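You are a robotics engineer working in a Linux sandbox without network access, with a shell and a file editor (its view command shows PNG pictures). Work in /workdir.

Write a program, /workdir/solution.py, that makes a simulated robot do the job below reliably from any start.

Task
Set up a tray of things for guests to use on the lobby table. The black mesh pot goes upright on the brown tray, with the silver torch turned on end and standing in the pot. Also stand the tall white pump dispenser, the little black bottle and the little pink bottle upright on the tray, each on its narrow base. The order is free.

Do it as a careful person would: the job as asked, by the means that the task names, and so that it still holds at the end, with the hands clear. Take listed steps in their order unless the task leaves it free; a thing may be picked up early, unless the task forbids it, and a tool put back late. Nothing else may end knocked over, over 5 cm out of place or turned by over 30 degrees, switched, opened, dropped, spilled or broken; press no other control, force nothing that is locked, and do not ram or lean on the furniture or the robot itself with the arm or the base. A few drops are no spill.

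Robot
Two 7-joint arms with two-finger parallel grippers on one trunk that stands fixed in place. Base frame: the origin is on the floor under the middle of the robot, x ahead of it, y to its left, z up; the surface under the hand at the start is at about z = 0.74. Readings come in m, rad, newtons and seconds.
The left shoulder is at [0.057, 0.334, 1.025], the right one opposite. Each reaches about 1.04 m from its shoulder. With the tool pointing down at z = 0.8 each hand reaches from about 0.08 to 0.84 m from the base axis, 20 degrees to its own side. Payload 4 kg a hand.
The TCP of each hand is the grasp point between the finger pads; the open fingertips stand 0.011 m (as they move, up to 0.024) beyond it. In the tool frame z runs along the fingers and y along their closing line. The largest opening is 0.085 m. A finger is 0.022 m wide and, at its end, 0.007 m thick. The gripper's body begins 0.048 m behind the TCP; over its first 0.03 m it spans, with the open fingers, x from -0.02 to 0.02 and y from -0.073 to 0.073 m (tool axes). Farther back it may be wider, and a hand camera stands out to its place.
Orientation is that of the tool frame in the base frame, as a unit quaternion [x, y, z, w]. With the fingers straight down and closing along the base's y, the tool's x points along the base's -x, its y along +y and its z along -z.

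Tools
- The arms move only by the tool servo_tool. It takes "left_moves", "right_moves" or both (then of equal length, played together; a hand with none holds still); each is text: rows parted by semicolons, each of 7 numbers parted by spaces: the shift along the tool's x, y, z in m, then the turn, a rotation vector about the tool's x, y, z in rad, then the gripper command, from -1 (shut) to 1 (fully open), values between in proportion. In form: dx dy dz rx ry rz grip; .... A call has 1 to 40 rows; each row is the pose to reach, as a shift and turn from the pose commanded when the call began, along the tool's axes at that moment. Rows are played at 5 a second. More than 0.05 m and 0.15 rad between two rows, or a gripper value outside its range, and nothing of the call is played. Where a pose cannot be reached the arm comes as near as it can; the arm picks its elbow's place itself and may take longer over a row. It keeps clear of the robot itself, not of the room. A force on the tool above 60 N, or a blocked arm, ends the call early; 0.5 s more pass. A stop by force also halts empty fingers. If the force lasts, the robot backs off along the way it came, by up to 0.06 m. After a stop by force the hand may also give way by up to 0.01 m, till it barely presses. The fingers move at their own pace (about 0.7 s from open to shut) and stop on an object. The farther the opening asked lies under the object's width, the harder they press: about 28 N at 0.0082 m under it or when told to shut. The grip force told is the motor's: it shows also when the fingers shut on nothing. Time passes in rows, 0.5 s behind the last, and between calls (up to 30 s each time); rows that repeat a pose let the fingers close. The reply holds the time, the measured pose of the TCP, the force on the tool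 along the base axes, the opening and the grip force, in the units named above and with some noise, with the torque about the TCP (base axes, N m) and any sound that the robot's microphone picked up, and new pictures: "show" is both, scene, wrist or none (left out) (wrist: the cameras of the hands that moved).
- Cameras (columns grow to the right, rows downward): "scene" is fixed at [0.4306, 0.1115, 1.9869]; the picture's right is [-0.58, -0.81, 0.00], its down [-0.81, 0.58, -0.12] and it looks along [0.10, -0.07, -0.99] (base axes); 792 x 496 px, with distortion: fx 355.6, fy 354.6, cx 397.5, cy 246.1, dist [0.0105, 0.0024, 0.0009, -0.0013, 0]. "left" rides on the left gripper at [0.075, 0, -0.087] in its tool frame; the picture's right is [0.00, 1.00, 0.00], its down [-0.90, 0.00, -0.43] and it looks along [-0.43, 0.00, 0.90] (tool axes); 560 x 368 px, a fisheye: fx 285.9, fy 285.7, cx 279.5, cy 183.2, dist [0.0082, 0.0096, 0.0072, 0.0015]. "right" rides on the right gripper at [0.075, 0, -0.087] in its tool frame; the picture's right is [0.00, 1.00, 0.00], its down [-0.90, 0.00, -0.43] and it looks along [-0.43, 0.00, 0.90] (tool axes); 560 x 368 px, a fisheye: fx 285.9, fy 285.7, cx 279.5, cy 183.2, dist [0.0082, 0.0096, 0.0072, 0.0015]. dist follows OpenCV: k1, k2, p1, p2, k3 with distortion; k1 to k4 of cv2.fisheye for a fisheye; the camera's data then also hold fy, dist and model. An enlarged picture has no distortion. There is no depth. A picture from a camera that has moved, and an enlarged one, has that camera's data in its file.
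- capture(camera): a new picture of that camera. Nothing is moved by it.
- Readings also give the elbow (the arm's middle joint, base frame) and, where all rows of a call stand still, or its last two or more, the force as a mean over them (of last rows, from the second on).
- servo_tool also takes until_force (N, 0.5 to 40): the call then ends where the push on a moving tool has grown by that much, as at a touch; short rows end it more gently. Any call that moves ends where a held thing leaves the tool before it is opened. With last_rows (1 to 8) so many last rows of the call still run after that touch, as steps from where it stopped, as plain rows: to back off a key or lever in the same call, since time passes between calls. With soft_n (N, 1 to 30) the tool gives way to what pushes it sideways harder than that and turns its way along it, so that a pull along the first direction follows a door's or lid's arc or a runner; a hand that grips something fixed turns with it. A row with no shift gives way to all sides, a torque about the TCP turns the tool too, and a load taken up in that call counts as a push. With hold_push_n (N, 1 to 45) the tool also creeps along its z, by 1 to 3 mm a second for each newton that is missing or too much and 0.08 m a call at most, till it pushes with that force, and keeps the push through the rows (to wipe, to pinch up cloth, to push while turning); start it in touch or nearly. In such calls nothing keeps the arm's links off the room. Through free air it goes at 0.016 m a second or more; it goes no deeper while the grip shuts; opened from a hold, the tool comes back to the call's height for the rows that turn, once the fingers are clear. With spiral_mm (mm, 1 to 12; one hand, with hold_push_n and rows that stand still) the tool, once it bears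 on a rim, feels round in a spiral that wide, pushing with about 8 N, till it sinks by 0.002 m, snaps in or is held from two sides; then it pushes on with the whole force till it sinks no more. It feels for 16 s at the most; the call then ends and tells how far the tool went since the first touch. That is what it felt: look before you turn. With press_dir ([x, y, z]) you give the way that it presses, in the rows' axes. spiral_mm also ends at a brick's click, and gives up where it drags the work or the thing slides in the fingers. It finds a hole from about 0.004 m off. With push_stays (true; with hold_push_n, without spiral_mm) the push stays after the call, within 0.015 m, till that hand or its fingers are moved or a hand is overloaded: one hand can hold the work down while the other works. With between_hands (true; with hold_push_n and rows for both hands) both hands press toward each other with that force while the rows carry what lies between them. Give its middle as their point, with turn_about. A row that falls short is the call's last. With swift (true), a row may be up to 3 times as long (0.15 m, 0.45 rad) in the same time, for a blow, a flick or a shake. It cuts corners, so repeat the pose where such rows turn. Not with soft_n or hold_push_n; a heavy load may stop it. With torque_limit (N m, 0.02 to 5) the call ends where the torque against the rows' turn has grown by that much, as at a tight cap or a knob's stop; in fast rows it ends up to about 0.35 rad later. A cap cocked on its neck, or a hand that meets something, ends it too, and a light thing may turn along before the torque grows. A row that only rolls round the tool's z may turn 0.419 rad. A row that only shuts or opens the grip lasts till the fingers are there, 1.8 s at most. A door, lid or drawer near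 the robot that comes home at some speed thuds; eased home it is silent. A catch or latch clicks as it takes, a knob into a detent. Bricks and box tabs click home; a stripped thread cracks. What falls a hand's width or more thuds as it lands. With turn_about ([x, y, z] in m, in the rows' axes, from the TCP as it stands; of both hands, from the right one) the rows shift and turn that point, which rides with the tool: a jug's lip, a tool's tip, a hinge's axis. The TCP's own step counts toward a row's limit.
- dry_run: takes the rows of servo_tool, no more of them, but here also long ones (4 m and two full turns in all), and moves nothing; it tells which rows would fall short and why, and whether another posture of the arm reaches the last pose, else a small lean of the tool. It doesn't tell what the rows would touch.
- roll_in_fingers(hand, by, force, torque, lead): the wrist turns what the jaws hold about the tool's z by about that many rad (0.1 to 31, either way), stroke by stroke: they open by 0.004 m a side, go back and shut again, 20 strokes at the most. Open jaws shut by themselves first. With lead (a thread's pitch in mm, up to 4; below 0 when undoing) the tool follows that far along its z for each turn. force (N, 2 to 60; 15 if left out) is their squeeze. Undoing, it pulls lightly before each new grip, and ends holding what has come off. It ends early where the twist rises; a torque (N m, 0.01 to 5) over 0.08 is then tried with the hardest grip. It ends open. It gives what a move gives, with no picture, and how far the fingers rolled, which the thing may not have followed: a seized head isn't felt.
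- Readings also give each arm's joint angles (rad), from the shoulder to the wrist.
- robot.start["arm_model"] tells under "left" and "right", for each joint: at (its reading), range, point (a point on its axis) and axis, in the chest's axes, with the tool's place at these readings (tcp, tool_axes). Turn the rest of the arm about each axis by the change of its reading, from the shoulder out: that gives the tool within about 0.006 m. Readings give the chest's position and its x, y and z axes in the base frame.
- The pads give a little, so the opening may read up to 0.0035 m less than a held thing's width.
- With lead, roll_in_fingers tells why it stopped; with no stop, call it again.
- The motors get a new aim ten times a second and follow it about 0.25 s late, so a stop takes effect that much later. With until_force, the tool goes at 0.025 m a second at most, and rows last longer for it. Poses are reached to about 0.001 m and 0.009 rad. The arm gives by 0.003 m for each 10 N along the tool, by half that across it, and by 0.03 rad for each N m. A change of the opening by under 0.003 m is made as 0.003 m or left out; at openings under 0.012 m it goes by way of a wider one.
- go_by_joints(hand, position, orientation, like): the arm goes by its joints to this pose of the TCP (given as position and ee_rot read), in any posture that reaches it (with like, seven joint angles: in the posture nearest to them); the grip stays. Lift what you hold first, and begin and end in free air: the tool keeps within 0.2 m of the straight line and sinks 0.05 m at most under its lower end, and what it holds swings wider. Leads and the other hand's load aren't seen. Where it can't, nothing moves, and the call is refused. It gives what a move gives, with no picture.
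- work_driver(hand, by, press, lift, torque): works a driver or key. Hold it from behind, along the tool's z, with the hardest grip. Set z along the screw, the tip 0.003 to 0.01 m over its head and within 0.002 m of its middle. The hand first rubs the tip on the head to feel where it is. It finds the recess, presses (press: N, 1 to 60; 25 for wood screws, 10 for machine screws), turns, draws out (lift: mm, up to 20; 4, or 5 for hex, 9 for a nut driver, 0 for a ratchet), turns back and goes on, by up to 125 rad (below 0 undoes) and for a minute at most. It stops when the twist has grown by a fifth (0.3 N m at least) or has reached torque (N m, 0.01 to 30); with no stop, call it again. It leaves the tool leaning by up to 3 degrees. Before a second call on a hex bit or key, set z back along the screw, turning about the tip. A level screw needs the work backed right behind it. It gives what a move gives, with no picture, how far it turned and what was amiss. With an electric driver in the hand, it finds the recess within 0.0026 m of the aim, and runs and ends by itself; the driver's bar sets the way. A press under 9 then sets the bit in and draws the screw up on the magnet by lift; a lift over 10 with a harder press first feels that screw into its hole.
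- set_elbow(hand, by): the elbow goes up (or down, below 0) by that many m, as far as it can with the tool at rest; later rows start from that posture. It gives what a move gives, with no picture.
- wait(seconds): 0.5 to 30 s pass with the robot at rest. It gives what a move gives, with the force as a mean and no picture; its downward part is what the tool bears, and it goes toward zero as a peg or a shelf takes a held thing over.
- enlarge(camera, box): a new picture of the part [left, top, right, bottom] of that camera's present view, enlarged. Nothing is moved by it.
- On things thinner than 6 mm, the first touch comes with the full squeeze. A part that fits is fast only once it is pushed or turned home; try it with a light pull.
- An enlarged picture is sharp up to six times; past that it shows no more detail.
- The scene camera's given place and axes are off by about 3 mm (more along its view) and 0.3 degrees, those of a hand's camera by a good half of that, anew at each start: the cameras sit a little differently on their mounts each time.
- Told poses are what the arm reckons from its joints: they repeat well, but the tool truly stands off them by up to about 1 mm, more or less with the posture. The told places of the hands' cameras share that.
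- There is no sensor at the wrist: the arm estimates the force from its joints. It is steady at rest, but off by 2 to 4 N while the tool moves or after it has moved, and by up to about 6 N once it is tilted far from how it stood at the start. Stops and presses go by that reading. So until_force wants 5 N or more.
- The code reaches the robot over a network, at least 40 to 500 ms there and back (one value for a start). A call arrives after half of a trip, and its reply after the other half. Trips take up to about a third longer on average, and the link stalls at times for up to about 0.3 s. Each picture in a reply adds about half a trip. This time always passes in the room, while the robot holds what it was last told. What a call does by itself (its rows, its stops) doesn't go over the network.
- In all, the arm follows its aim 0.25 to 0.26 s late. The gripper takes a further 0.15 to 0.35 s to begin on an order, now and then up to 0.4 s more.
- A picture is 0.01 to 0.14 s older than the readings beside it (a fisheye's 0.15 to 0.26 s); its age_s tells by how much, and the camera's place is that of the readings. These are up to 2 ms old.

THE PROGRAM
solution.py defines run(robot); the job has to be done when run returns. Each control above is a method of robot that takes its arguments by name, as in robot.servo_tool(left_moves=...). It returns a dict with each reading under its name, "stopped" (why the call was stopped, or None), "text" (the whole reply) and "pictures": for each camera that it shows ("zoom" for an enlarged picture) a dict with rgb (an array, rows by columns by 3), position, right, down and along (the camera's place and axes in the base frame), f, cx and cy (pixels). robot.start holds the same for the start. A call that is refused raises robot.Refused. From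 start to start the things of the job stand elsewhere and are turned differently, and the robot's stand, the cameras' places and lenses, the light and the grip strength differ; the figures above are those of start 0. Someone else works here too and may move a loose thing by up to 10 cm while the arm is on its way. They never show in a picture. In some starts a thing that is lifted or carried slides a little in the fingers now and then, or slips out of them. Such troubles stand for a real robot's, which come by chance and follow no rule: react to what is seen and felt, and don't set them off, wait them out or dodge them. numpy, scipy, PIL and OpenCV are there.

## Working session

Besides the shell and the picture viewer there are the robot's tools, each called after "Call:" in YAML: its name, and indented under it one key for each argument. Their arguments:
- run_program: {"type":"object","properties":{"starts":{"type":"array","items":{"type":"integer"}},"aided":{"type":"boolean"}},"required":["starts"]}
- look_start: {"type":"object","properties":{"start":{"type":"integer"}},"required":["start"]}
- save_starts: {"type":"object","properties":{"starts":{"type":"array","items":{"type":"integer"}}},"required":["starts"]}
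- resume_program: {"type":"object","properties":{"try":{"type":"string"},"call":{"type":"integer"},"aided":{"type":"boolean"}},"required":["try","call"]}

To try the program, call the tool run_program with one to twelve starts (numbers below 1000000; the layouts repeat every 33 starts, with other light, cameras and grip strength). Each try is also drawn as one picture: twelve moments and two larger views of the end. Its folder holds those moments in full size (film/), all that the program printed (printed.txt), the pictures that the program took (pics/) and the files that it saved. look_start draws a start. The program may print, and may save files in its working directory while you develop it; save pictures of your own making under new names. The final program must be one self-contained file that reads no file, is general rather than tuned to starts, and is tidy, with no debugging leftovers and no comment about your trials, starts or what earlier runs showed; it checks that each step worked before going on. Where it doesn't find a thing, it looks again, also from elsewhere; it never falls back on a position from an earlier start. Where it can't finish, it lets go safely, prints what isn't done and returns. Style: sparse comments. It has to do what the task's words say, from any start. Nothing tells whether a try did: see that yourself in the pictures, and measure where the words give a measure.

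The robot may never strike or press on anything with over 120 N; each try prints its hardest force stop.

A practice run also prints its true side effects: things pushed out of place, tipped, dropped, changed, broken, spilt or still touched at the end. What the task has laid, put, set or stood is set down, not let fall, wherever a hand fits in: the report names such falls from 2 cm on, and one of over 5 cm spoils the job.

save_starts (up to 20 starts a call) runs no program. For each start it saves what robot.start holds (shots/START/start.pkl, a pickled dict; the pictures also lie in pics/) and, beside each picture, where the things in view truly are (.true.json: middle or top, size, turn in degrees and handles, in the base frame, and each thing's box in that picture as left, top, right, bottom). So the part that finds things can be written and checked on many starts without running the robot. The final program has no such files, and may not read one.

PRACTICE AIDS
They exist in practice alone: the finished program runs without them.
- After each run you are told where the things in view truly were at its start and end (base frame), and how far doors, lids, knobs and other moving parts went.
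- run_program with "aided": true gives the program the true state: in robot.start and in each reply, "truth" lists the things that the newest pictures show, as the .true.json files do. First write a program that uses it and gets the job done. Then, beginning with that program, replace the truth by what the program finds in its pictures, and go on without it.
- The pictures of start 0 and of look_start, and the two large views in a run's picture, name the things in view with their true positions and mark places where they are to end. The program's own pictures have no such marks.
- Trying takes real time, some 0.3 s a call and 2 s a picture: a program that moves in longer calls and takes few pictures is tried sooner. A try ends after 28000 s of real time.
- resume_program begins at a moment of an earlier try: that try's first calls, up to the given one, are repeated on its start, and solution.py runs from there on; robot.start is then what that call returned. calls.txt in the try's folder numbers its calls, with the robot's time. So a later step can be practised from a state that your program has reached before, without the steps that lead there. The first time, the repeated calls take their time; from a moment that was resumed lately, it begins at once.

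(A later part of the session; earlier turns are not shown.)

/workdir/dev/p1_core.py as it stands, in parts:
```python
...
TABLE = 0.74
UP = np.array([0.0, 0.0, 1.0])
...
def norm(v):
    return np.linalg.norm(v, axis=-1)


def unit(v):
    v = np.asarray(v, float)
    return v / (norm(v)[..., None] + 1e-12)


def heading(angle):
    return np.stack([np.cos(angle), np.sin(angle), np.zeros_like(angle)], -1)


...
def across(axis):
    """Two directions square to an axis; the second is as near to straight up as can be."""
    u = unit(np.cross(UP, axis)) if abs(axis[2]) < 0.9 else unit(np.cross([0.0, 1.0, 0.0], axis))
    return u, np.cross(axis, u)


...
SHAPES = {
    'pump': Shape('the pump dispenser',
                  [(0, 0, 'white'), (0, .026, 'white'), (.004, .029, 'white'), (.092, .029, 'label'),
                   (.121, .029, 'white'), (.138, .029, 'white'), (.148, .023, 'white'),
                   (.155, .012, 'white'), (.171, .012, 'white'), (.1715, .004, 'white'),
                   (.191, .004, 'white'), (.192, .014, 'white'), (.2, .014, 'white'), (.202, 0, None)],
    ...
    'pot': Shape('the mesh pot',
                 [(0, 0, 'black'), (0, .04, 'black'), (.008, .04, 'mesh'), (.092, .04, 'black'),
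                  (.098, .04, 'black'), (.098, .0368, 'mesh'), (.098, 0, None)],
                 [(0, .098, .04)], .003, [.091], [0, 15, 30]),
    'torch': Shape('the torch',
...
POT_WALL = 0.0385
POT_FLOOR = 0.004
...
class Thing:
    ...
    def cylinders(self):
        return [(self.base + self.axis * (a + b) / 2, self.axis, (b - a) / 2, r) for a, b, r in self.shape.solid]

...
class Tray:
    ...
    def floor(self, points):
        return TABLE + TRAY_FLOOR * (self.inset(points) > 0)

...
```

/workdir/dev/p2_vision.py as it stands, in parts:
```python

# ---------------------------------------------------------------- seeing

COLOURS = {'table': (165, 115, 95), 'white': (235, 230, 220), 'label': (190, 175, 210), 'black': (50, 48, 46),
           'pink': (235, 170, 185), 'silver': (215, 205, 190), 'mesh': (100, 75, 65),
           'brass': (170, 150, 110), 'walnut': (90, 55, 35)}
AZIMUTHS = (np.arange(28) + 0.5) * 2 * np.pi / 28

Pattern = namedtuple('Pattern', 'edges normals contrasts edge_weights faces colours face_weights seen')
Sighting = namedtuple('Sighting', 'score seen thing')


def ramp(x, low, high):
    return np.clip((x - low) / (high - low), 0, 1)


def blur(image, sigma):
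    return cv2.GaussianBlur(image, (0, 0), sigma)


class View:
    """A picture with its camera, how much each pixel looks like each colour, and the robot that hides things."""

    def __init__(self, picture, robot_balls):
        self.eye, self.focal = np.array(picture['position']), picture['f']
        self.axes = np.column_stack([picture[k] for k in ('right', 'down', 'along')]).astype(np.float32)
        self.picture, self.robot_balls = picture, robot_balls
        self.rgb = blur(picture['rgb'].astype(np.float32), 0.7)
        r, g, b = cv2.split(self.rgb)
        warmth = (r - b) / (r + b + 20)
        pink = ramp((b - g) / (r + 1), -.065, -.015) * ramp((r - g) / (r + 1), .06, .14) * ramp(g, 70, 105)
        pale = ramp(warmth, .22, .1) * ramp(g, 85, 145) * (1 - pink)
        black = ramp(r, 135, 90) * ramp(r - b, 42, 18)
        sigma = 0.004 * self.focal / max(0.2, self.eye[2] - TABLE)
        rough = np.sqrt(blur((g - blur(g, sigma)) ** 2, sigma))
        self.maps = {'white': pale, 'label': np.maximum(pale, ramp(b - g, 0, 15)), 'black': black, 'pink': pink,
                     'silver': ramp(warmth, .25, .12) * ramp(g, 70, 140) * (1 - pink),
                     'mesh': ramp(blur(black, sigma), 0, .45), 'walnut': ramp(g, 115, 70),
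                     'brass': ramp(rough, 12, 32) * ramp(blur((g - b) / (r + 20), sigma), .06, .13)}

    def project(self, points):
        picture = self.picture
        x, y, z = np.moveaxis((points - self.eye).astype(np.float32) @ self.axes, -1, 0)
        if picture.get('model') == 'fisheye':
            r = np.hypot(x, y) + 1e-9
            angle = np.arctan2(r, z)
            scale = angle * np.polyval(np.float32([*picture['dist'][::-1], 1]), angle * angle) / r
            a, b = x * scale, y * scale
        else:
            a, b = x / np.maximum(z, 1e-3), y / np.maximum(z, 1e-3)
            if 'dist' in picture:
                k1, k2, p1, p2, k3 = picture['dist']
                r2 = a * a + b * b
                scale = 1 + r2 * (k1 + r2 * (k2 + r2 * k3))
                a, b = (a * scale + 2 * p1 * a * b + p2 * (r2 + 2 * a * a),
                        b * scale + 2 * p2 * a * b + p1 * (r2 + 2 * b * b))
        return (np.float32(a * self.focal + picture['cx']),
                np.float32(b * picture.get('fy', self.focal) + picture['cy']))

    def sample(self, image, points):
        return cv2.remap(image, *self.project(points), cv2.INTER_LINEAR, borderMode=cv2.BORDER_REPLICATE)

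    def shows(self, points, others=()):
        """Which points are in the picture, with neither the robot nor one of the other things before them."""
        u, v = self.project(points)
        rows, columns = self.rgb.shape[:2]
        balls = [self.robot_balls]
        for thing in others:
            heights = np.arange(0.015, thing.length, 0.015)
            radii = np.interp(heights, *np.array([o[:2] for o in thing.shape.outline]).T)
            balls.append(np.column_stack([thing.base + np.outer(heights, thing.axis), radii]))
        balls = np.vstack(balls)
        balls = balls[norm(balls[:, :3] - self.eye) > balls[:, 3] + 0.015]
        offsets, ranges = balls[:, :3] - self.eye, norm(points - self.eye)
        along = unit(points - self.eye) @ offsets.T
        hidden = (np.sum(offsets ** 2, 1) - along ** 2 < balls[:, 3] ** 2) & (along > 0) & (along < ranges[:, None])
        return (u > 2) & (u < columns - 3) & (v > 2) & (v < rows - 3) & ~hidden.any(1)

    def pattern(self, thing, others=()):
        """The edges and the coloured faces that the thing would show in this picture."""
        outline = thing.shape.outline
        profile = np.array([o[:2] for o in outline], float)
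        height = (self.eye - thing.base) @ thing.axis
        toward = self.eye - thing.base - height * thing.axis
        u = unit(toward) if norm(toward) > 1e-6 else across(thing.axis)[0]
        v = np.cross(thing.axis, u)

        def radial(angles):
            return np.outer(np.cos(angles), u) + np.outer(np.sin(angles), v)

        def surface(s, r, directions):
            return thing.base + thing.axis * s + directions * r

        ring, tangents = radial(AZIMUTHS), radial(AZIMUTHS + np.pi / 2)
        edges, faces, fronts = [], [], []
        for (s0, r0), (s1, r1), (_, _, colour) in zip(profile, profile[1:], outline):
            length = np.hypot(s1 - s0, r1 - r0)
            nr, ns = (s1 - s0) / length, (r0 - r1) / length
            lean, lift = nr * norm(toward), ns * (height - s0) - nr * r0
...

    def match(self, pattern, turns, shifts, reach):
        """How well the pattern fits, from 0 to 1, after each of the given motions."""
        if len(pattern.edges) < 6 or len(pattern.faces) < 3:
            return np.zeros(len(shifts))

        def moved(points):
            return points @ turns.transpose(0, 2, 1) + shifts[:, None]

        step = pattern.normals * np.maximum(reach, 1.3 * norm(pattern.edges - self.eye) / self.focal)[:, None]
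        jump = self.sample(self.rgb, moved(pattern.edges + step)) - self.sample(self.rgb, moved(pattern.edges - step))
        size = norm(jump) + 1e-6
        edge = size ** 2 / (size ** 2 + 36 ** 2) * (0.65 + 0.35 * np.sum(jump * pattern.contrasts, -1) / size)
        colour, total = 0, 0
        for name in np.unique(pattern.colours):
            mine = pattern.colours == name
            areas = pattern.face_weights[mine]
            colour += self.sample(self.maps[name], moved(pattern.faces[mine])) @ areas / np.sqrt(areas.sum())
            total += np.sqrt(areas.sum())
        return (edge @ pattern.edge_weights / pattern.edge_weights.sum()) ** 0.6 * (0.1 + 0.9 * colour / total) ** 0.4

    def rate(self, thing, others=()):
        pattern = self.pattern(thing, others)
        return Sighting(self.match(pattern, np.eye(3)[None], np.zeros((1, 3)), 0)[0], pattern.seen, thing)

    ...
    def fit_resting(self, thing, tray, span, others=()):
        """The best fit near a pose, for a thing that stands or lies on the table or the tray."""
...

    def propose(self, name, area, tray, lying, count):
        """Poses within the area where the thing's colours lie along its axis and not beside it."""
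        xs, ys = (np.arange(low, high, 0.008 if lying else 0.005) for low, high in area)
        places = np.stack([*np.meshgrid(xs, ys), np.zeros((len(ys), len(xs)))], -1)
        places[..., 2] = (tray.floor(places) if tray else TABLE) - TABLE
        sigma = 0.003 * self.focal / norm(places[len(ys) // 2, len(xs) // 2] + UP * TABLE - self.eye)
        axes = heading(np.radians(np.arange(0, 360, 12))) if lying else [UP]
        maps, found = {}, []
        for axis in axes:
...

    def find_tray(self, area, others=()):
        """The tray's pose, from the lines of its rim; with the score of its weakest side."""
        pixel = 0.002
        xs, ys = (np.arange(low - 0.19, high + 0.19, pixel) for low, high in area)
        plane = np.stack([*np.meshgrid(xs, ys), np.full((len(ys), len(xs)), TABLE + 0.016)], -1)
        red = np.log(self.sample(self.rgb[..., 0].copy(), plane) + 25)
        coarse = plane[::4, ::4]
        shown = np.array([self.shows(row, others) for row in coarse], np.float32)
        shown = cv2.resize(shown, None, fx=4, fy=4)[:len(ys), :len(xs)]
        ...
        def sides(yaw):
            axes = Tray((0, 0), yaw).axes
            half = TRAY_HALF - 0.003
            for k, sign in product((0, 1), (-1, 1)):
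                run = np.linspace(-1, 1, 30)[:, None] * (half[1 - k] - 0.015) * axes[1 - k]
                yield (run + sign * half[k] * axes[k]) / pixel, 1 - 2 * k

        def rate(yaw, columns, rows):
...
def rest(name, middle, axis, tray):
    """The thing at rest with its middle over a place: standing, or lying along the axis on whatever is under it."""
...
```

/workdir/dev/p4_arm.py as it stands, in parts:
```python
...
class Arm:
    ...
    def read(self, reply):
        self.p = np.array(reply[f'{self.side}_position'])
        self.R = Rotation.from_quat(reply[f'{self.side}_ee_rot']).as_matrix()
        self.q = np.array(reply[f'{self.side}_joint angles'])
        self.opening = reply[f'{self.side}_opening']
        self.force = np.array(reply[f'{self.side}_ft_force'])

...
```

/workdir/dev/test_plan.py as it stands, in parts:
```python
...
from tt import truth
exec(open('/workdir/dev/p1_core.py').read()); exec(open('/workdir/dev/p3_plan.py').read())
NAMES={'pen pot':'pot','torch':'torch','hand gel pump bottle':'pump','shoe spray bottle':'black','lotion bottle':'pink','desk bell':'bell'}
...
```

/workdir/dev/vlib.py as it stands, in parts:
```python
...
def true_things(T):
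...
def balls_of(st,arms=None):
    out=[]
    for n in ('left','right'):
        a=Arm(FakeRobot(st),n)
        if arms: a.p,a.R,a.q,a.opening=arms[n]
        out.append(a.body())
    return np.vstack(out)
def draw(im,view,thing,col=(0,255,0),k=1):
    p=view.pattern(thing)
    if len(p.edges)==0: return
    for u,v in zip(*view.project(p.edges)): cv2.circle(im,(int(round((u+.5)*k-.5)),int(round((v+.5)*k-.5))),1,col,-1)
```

View /workdir/v/a.png

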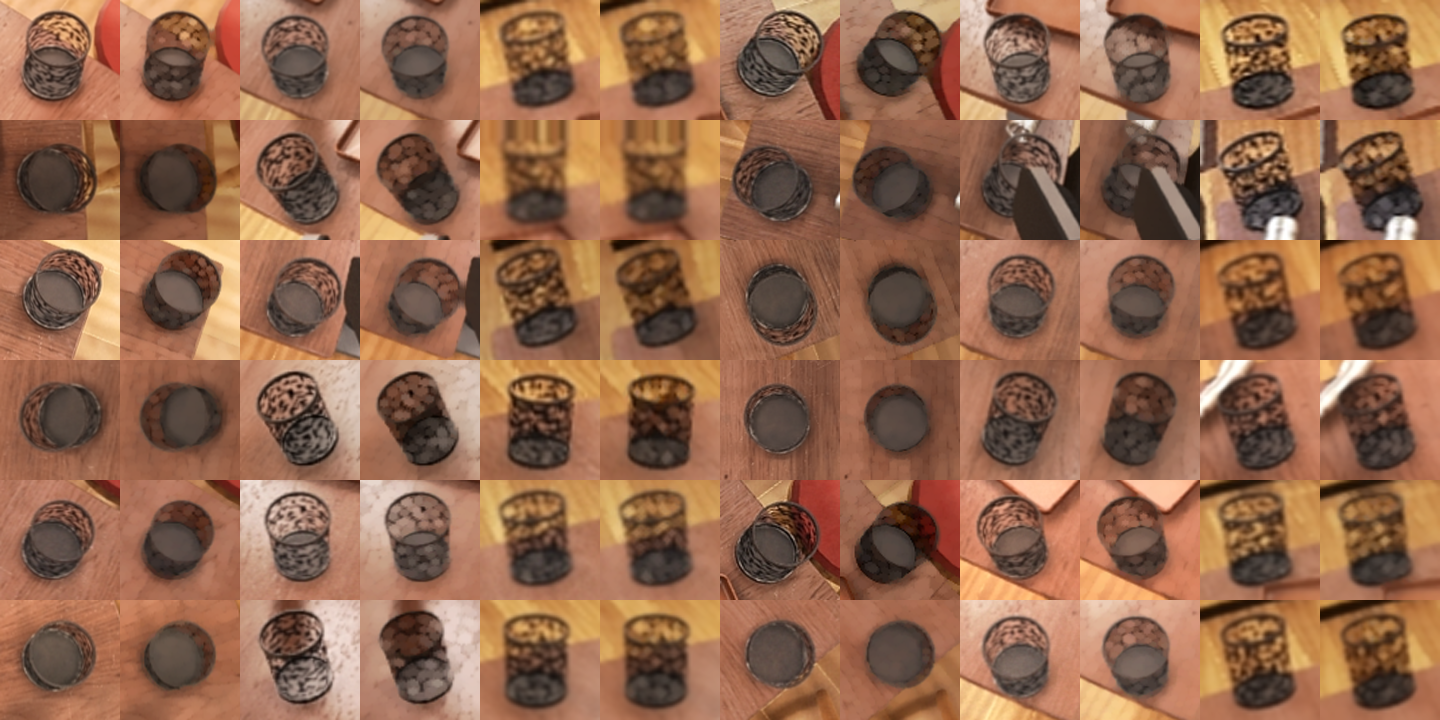

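```bash
cd /workdir && cp dev/p2_vision.py dev/p2_old.py && python3 - <<'EOF'
s=open('dev/p2_vision.py').read()
head='''

# ---------------------------------------------------------------- seeing

AREA = ((0.17, 1.0), (-0.46, 0.46))
COLOURS = {'table': (165, 115, 95), 'white': (235, 230, 220), 'label': (190, 175, 210), 'black': (50, 48, 46),
           'pink': (235, 170, 185), 'silver': (215, 205, 190), 'grey': (85, 80, 78), 'wire': (60, 50, 45),
           'brass': (170, 150, 110), 'walnut': (90, 55, 35)}
AZIMUTHS = (np.arange(28) + 0.5) * 2 * np.pi / 28

Pattern = namedtuple('Pattern', 'edges normals contrasts edge_weights faces colours face_weights seen')
Sighting = namedtuple('Sighting', 'score seen thing')
NOTHING = Sighting(0, 0, None)


def ramp(x, low, high):
    return np.clip((x - low) / (high - low), 0, 1)


def blur(image, sigma):
    return cv2.GaussianBlur(image, (0, 0), sigma)


def solid_marks(outline, distance, height):
    """Edges and faces of a turned shape in its own axes, for an eye at (distance, 0, height)."""
    profile = np.array([o[:2] for o in outline], float)
    ring, tangents = heading(AZIMUTHS), heading(AZIMUTHS + np.pi / 2)
    edges, faces, fronts = [], [], []
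    for (s0, r0), (s1, r1), (_, _, colour) in zip(profile, profile[1:], outline):
        length = np.hypot(s1 - s0, r1 - r0)
        nr, ns = (s1 - s0) / length, (r0 - r1) / length
        lean, lift = nr * distance, ns * (height - s0) - nr * r0
        facing = lean * np.cos(AZIMUTHS) + lift
        fronts.append(facing > 0)
        count = int(length / 0.008) + 1
        for t in (np.arange(count) + 0.5) / count:
            s, r = s0 + t * (s1 - s0), r0 + t * (r1 - r0)
            faces += [(point, colour, weight * r * length / count)
                      for point, weight in zip(UP * s + ring[::2] * r, facing[::2]) if weight > 0]
            if abs(lift) < abs(lean):
                edges += [(UP * s + d * r, (UP * nr - d * ns) * length / count, -(d * nr + UP * ns), colour, 'table')
                          for d in heading(np.arccos(-lift / lean) * np.array([1, -1]))]
    for i in range(1, len(profile) - 1):
        (s, r), before, after = profile[i], profile[i - 1] - profile[i], profile[i + 1] - profile[i]
        convex = after[0] * before[1] - after[1] * before[0] < 0
        for d, tangent, below, above in zip(ring, tangents, fronts[i - 1], fronts[i]):
            colours = outline[i - 1][2] if below else 'table', outline[i][2] if above else 'table'
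            if colours[0] != colours[1] and (convex or below == above):
                inward, colours = (before, colours) if below else (after, colours[::-1])
                edges.append((UP * s + d * r, tangent * r * 2 * np.pi / len(ring),
                              UP * inward[0] + d * inward[1], *colours))

    def unhidden(marks):
        points = np.array([mark[0] for mark in marks])
        ray = points[:, None] + unit([distance, 0, height] - points)[:, None] * np.geomspace(.004, .13, 12)[:, None]
        inside = norm(ray[..., :2]) < np.interp(ray[..., 2], *profile.T, left=0, right=0) - 0.0007
        return [mark for mark, hidden in zip(marks, inside.any(1)) if not hidden]

    return unhidden(edges), unhidden(faces)


def mesh_marks():
    """Edges and faces of the pot, whose floor and rim show through the mesh from all sides."""
    edges, faces = [], []
    for d, tangent in zip(heading(AZIMUTHS), heading(AZIMUTHS + np.pi / 2)):
        edges += [(d * .04 + UP * s, tangent, -d, colour, 'table') for s, colour in ((.004, 'grey'), (.095, 'wire'))]
        faces += [(d * .012 + UP * POT_FLOOR, 'grey', .3), (d * .03 + UP * POT_FLOOR, 'grey', .7),
                  (d * POT_WALL + UP * .095, 'wire', 1), (d * POT_WALL + UP * .055, 'mesh', .3)]
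    return edges, faces


class View:
    """A picture with its camera, how much each pixel looks like each colour, and the robot that hides things."""

    def __init__(self, picture, robot_balls, error):
        self.eye, self.focal = np.array(picture['position']), picture['f']
        self.axes = np.column_stack([picture[k] for k in ('right', 'down', 'along')]).astype(np.float32)
        self.picture, self.error = picture, error
        self.robot_balls = robot_balls[norm(robot_balls[:, :3] - self.eye) > robot_balls[:, 3] + 0.015]
        self.rgb = blur(picture['rgb'].astype(np.float32), 0.7)
        r, g, b = cv2.split(self.rgb)
        warmth = (r - b) / (r + b + 20)
        pink = ramp((b - g) / (r + 1), -.065, -.015) * ramp((r - g) / (r + 1), .06, .14) * ramp(g, 70, 105)
        pale = ramp(warmth, .22, .1) * ramp(g, 85, 145) * (1 - pink)
        sigma = 0.004 * self.focal / max(0.15, self.eye[2] - TABLE)
        rough = np.sqrt(blur((g - blur(g, sigma)) ** 2, sigma))
        closed = cv2.morphologyEx(r, cv2.MORPH_CLOSE, np.ones((int(3 * sigma) | 1,) * 2))
        wire = ramp(1 - (r + 10) / (closed + 10), .06, .25)
        self.maps = {'white': pale, 'label': np.maximum(pale, ramp(b - g, 0, 15)), 'pink': pink,
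                     'black': ramp(r, 135, 90) * ramp(r - b, 42, 18), 'walnut': ramp(g, 115, 70),
                     'silver': ramp(warmth, .25, .12) * ramp(g, 70, 140) * (1 - pink),
                     'grey': ramp(warmth, .22, .12) * ramp(g, 185, 145),
                     'wire': wire, 'mesh': ramp(blur(wire, sigma), 0, .4),
                     'brass': ramp(rough, 12, 32) * ramp(blur((g - b) / (r + 20), sigma), .06, .13)}

'''
proj=s[s.index("    def project("):s.index("    def shows(")]
mid='''    def shows(self, points, others=()):
        """Which points are in the picture, with neither the robot nor one of the other things before them."""
        u, v = self.project(points)
        rows, columns = self.rgb.shape[:2]
        rays, ranges = unit(points - self.eye), norm(points - self.eye)
        offsets, radii = self.robot_balls[:, :3] - self.eye, self.robot_balls[:, 3]
        along = rays @ offsets.T
        hidden = ((np.sum(offsets ** 2, 1) - along ** 2 < radii ** 2) & (along > 0) & (along < ranges[:, None])).any(1)
        for middle, axis, half, radius in (c for thing in others for c in thing.cylinders() if c[2] > .01):
            offset, climb = self.eye - middle, rays @ axis + 1e-9
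            out, flat = offset - axis * (offset @ axis), rays - np.outer(climb, axis)
            ends = (np.array([[-half], [half]]) - offset @ axis) / climb
            first, last = np.maximum(ends.min(0), 0), np.minimum(ends.max(0), ranges)
            nearest = np.clip(-flat @ out / (norm(flat) ** 2 + 1e-9), first, last)
            hidden |= (first < last) & (norm(out + flat * nearest[:, None]) < radius + 0.002)
        return (u > 2) & (u < columns - 3) & (v > 2) & (v < rows - 3) & ~hidden

    def pattern(self, thing, others=(), whole=False):
        """The edges and the coloured faces that the thing would show in this picture."""
        height = (self.eye - thing.base) @ thing.axis
        toward = self.eye - thing.base - height * thing.axis
        u = unit(toward) if norm(toward) > 1e-6 else across(thing.axis)[0]
        frame = np.array([u, np.cross(thing.axis, u), thing.axis])
        edges, faces = mesh_marks() if thing.name == 'pot' else solid_marks(thing.shape.outline, norm(toward), height)
        points, strokes, inward = (np.array([e[k] for e in edges]) @ frame for k in range(3))
        spots, colours, areas = (np.array([f[k] for f in faces]) for k in range(3))
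        points, spots = points + thing.base, spots @ frame + thing.base
        normals = np.cross(strokes, unit(self.eye - points))
        weights = norm(normals)
        normals = unit(normals) * np.sign(np.sum(normals * inward, 1))[:, None]
        contrasts = unit([np.subtract(COLOURS[e[3]], COLOURS[e[4]]) for e in edges])
        keep, shown = whole | self.shows(points, others), whole | self.shows(spots, others)
        return Pattern(points[keep], normals[keep], contrasts[keep], weights[keep],
                       spots[shown], colours[shown], areas[shown], weights[keep].sum() / weights.sum())

'''
mat=s[s.index("    def match("):s.index("    def propose(")]
prop='''    def propose(self, name, area, tray, lying, others, count):
        """The best few poses on a grid over the area, tried where the thing's colours stand out."""
        xs, ys = (np.arange(low, high, 0.007 if lying else 0.004) for low, high in area)
        places = np.stack([*np.meshgrid(xs, ys), np.zeros((len(ys), len(xs)))], -1)
        places[..., 2] = tray.floor(places) - TABLE
        paint = np.max([self.maps[o[2]] for o in SHAPES[name].outline[:-1]], 0)
        paint = blur(paint, 0.003 * self.focal / max(0.15, self.eye[2] - TABLE))
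        found = []
        for axis in heading(np.radians(np.arange(0, 360, 12))) if lying else [UP]:
            thing = rest(name, np.zeros(3), axis, None)
            aside = unit(np.cross(places + thing.middle - self.eye, thing.axis)) * (thing.radius + 0.01)
            hint = 0
            for s in np.linspace(0.1, 0.85, 4) * thing.length:
                on, left, right = (self.sample(paint, places + thing.base + thing.axis * s + aside * k)
                                   for k in (0, 1, -1))
                hint = hint + (on - (left + right) * 0.35) / 4
            likely = places[hint > (0.55 if lying else 0.3)]
            likely = likely[self.shows(likely + thing.middle, others)]
            cells = np.floor(likely[:, :2] / 0.2) @ [1, 100]
            for cell in np.unique(cells):
                mine = likely[cells == cell]
                pattern = self.pattern(Thing(name, thing.base + mine.mean(0), thing.axis), whole=True)
                scores = self.match(pattern, np.eye(3)[None], mine - mine.mean(0), 0.004 if lying else 0.003)
                found += [(scores[i], mine[i], axis) for i in np.argsort(-scores)[:30]]
        chosen = []
        for _, place, axis in sorted(found, key=lambda x: -x[0]):
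            if len(chosen) < count and all(norm(place - p) > 0.03 or axis @ a < 0 for p, a in chosen):
                chosen.append((place, axis))
        return [rest(name, place, axis, tray) for place, axis in chosen]

'''
tail=s[s.index("    def find_tray("):]
open('dev/p2_vision.py','w').write(head+proj+mid+mat+prop+tail)
s=open('dev/p1_core.py').read()
s=s.replace("""                 [(0, 0, 'black'), (0, .04, 'black'), (.008, .04, 'mesh'), (.092, .04, 'black'),
                  (.098, .04, 'black'), (.098, .0368, 'mesh'), (.098, 0, None)],
""","""                 [(0, 0, 'grey'), (0, .04, 'mesh'), (.098, .04, 'mesh'), (.098, 0, None)],
""")
open('dev/p1_core.py','w').write(s)
EOF
cat > dev/ev2.py <<'EOF'
exec(open('/workdir/dev/vlib.py').read())
for r in sys.argv[1:]:
    e,st=pickle.load(open(f'{r}/survey.pkl','rb')); tray,T=true_things(e['truth'])
    for k,pic in enumerate(e['pics']):
        t0=time.time(); V=View(pic,balls_of(st,e['arms']),0); s=V.find_tray(AREA)
        o=f"{r[-2:]} {k} tray {s.score:.2f} {norm(s.thing.centre-tray.centre)*1000:3.0f} {(np.degrees(s.thing.yaw-tray.yaw)+90)%180-90:3.0f}"
        for n in SHAPES:
            ss=[V.fit_resting(t,tray,0.008) for t in V.propose(n,AREA,tray,n=='torch',(),4)]; ss=[s for s in ss if s.seen>.4]
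            if n not in T:
                o+=f" |{n} "+' '.join(f'{x:.2f}' for x in sorted([s.score for s in ss])[::-1][:2]); continue
            ok=lambda s: norm(s.thing.middle-T[n].middle)<.025 and s.thing.axis@T[n].axis>.9
            good=max([s for s in ss if ok(s)],default=NOTHING,key=lambda s:s.score); bad=max([s.score for s in ss if not ok(s)],default=0)
            o+=f" |{n} {good.score:.2f}/{bad:.2f} "+(f"{norm(good.thing.middle-T[n].middle)*1000:3.0f}" if good.thing else f'({V.rate(T[n]).seen:.1f})')
        print(o,f'{time.time()-t0:.0f}s',flush=True)
EOF
export OMP_NUM_THREADS=1 OPENBLAS_NUM_THREADS=1; python3 dev/ev2.py runs/010_start1[3-8] > dev/o1.txt 2>&1 & python3 dev/ev2.py runs/010_start19 runs/010_start2? > dev/o2.txt 2>&1; wait; cat dev/o1.txt dev/o2.txt
```

```text
13 0 tray 0.81   8  -0 |pump 0.81/0.38   6 |pot 0.64/0.30   8 |torch 0.74/0.64   7 |black 0.70/0.59   6 |pink 0.75/0.72   8 |bell 0.00/0.53 (0.1) 4s
13 1 tray 0.80   4   0 |pump 0.85/0.49   8 |pot 0.64/0.40   5 |torch 0.77/0.72   4 |black 0.81/0.60   6 |pink 0.83/0.64   6 |bell 0.61/0.39   6 4s
13 2 tray 0.52   4   0 |pump 0.89/0.78   4 |pot 0.70/0.68   7 |torch 0.85/0.73  11 |black 0.77/0.58   4 |pink 0.77/0.66   6 |bell 0.62/0.51   4 4s
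14 0 tray 0.84   5   0 |pump 0.71/0.30   6 |pot 0.48/0.47   4 |torch 0.74/0.67   6 |black 0.73/0.54   7 |pink 0.70/0.69   7 |bell 0.40 0.39 4s
14 1 tray 0.82   1   0 |pump 0.79/0.43   3 |pot 0.62/0.37   2 |torch 0.74/0.72  10 |black 0.80/0.53   3 |pink 0.68/0.63   5 |bell 0.67 0.49 4s
14 2 tray 0.40   7   1 |pump 0.86/0.69  11 |pot 0.50/0.44  12 |torch 0.80/0.64  12 |black 0.80/0.59   9 |pink 0.78/0.71  11 |bell 0.44 0.40 4s
15 0 tray 0.84  12   0 |pump 0.82/0.43  13 |pot 0.62/0.41  13 |torch 0.79/0.78  14 |black 0.77/0.59  12 |pink 0.80/0.71  14 |bell 0.69 0.41 4s
15 1 tray 0.72   4   0 |pump 0.77/0.58   6 |pot 0.60/0.35   4 |torch 0.75/0.74   5 |black 0.68/0.61  10 |pink 0.81/0.53  11 |bell 0.68 0.51 4s
15 2 tray 0.61   7   0 |pump 0.67/0.49   9 |pot 0.62/0.49  17 |torch 0.74/0.76  19 |black 0.80/0.60   4 |pink 0.77/0.65   5 |bell 0.65 0.52 4s
16 0 tray 0.84   3   0 |pump 0.81/0.51   5 |pot 0.51/0.47   5 |torch 0.84/0.71   4 |black 0.77/0.59   3 |pink 0.79/0.71   5 |bell 0.65 0.47 4s
16 1 tray 0.81   4   0 |pump 0.84/0.61   6 |pot 0.69/0.53   1 |torch 0.79/0.72   3 |black 0.80/0.59   5 |pink 0.77/0.63   7 |bell 0.68 0.59 4s
16 2 tray 0.69   2   0 |pump 0.77/0.50   2 |pot 0.68/0.37   5 |torch 0.72/0.64   2 |black 0.81/0.61   1 |pink 0.78/0.72   2 |bell 0.70 0.63 4s
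17 0 tray 0.81   6   0 |pump 0.79/0.51   3 |pot 0.63/0.53   3 |torch 0.75/0.68   7 |black 0.73/0.56   2 |pink 0.83/0.73   4 |bell 0.49 0.44 4s
17 1 tray 0.67   6  -1 |pump 0.69/0.64  11 |pot 0.67/0.46   6 |torch 0.00/0.72 (0.7) |black 0.80/0.56   7 |pink 0.75/0.65   5 |bell 0.62 0.43 4s
17 2 tray 0.64   8   0 |pump 0.70/0.41   8 |pot 0.65/0.49   8 |torch 0.00/0.85 (1.0) |black 0.00/0.59 (0.2) |pink 0.83/0.53  11 |bell 0.47 0.46 4s
18 0 tray 0.83   5   0 |pump 0.73/0.39   4 |pot 0.51/0.53   6 |torch 0.80/0.70   6 |black 0.77/0.61   2 |pink 0.76/0.73   6 |bell 0.68 0.37 4s
18 1 tray 0.71   7  -0 |pump 0.77/0.58  13 |pot 0.71/0.50   4 |torch 0.66/0.69   6 |black 0.79/0.60  12 |pink 0.81/0.62   9 |bell 0.66 0.47 4s
18 2 tray 0.81   5  -0 |pump 0.73/0.42   5 |pot 0.67/0.35   5 |torch 0.83/0.79   8 |black 0.80/0.58   4 |pink 0.76/0.70   4 |bell 0.63 0.52 3s
19 0 tray 0.78   7   0 |pump 0.75/0.57   7 |pot 0.67/0.49  10 |torch 0.78/0.73   7 |black 0.78/0.60   5 |pink 0.81/0.73   5 |bell 0.48 0.44 4s
19 1 tray 0.73   3   0 |pump 0.82/0.69   5 |pot 0.68/0.57   3 |torch 0.80/0.77   5 |black 0.79/0.60   8 |pink 0.73/0.67  10 |bell 0.67 0.40 4s
19 2 tray 0.70   4  -0 |pump 0.77/0.42   1 |pot 0.74/0.47   3 |torch 0.73/0.68   2 |black 0.81/0.57   2 |pink 0.74/0.73   3 |bell 0.70 0.60 4s
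20 0 tray 0.82  12   0 |pump 0.80/0.41   9 |pot 0.53/0.50  10 |torch 0.81/0.71   8 |black 0.78/0.58  10 |pink 0.82/0.71   8 |bell 0.69/0.39   8 4s
20 1 tray 0.70   5   0 |pump 0.63/0.55   9 |pot 0.52/0.36   1 |torch 0.62/0.69  22 |black 0.81/0.59  10 |pink 0.81/0.65  11 |bell 0.60/0.36   4 4s
20 2 tray 0.73   3   0 |pump 0.79/0.57   4 |pot 0.64/0.45   6 |torch 0.77/0.76  15 |black 0.85/0.60   2 |pink 0.85/0.71   1 |bell 0.69/0.57   2 4s
21 0 tray 0.85   4   0 |pump 0.79/0.50   6 |pot 0.56/0.48   4 |torch 0.81/0.70   2 |black 0.72/0.58   5 |pink 0.79/0.67   3 |bell 0.65 0.46 4s
21 1 tray 0.71  11   1 |pump 0.82/0.70  12 |pot 0.61/0.48   4 |torch 0.78/0.73   5 |black 0.74/0.61   8 |pink 0.83/0.58  10 |bell 0.39 0.37 4s
21 2 tray 0.67  12   1 |pump 0.67/0.37   3 |pot 0.60/0.52   3 |torch 0.79/0.73   5 |black 0.71/0.53   1 |pink 0.67/0.59   2 |bell 0.47 0.47 4s
22 0 tray 0.87   3   0 |pump 0.73/0.52   3 |pot 0.48/0.39   2 |torch 0.83/0.70   2 |black 0.83/0.59   3 |pink 0.83/0.66   4 |bell 0.63/0.40   6 4s
22 1 tray 0.77  13   0 |pump 0.73/0.60   7 |pot 0.58/0.36   3 |torch 0.82/0.75   3 |black 0.78/0.60   7 |pink 0.79/0.62   6 |bell 0.00/0.42 (1.0) 4s
22 2 tray 0.34  18   0 |pump 0.77/0.38   3 |pot 0.62/0.37   5 |torch 0.82/0.75   8 |black 0.77/0.59   3 |pink 0.81/0.66   3 |bell 0.00/0.47 (1.0) 4s
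23 0 tray 0.82   7  -0 |pump 0.83/0.38   6 |pot 0.59/0.58   8 |torch 0.80/0.68   6 |black 0.70/0.60   6 |pink 0.84/0.66   8 |bell 0.75 0.41 4s
23 1 tray 0.82   8   0 |pump 0.71/0.54  10 |pot 0.55/0.38   7 |torch 0.78/0.74   7 |black 0.61/0.48  10 |pink 0.57/0.49   8 |bell 0.66 0.39 4s
23 2 tray 0.43   6   0 |pump 0.79/0.47   7 |pot 0.64/0.46  10 |torch 0.00/0.73 (1.0) |black 0.83/0.61   5 |pink 0.83/0.69  11 |bell 0.63 0.52 4s
24 0 tray 0.82   6   0 |pump 0.75/0.36   7 |pot 0.55/0.41   8 |torch 0.80/0.72   7 |black 0.78/0.58   7 |pink 0.82/0.73   9 |bell 0.63 0.43 4s
24 1 tray 0.69   3   0 |pump 0.73/0.47   6 |pot 0.67/0.36   3 |torch 0.75/0.75   7 |black 0.79/0.61   5 |pink 0.80/0.67   6 |bell 0.64 0.37 4s
24 2 tray 0.63   5   0 |pump 0.87/0.70   3 |pot 0.67/0.49   1 |torch 0.00/0.71 (1.0) |black 0.81/0.57   2 |pink 0.76/0.70   2 |bell 0.60 0.51 3s
```

```bash
cd /workdir && cat > dev/dbg6.py <<'EOF'
exec(open('/workdir/dev/vlib.py').read())
rows=[]
for r,(x,y) in (('13',(.73,-.21)),('22',(.712,-.26)),('20',(.671,-.26))):
    e,st=pickle.load(open(f'runs/010_start{r}/survey.pkl','rb')); tray,T=true_things(e['truth']); row=[]
    for pic in e['pics']:
        V=View(pic,balls_of(st,e['arms']),0); t=T['bell']; s=V.fit_resting(t,tray,.012); print(r,s.score,s.seen)
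        u,v=[float(x[0]) for x in V.project(t.middle[None])]; mm=V.focal/norm(t.middle-V.eye)
        k=int(round(180/(0.14*mm))); im=cv2.resize(pic['rgb'],None,fx=k,fy=k,interpolation=cv2.INTER_CUBIC); draw(im,V,s.thing,k=k)
        m=cv2.resize((np.dstack([V.maps['brass'],V.maps['walnut'],V.maps['walnut']])*255).astype(np.uint8),None,fx=k,fy=k)
        row+=[cv2.getRectSubPix(i,(200,200),(u*k,v*k)) for i in (im,m)]
    rows.append(np.hstack(row))
cv2.imwrite('/workdir/v/a.png',np.vstack(rows)[...,::-1])
EOF
python3 dev/dbg6.py
```

```text
13 0.0 0.05952381643812921
13 0.6066955385361703 1.0
13 0.6184592485366309 1.0
22 0.6314854142440685 1.0
22 0.399685774012251 1.0
22 0.5342912200486087 1.0
20 0.686571455861589 1.0
20 0.6010845958057174 1.0
20 0.6899902254032289 1.0
```

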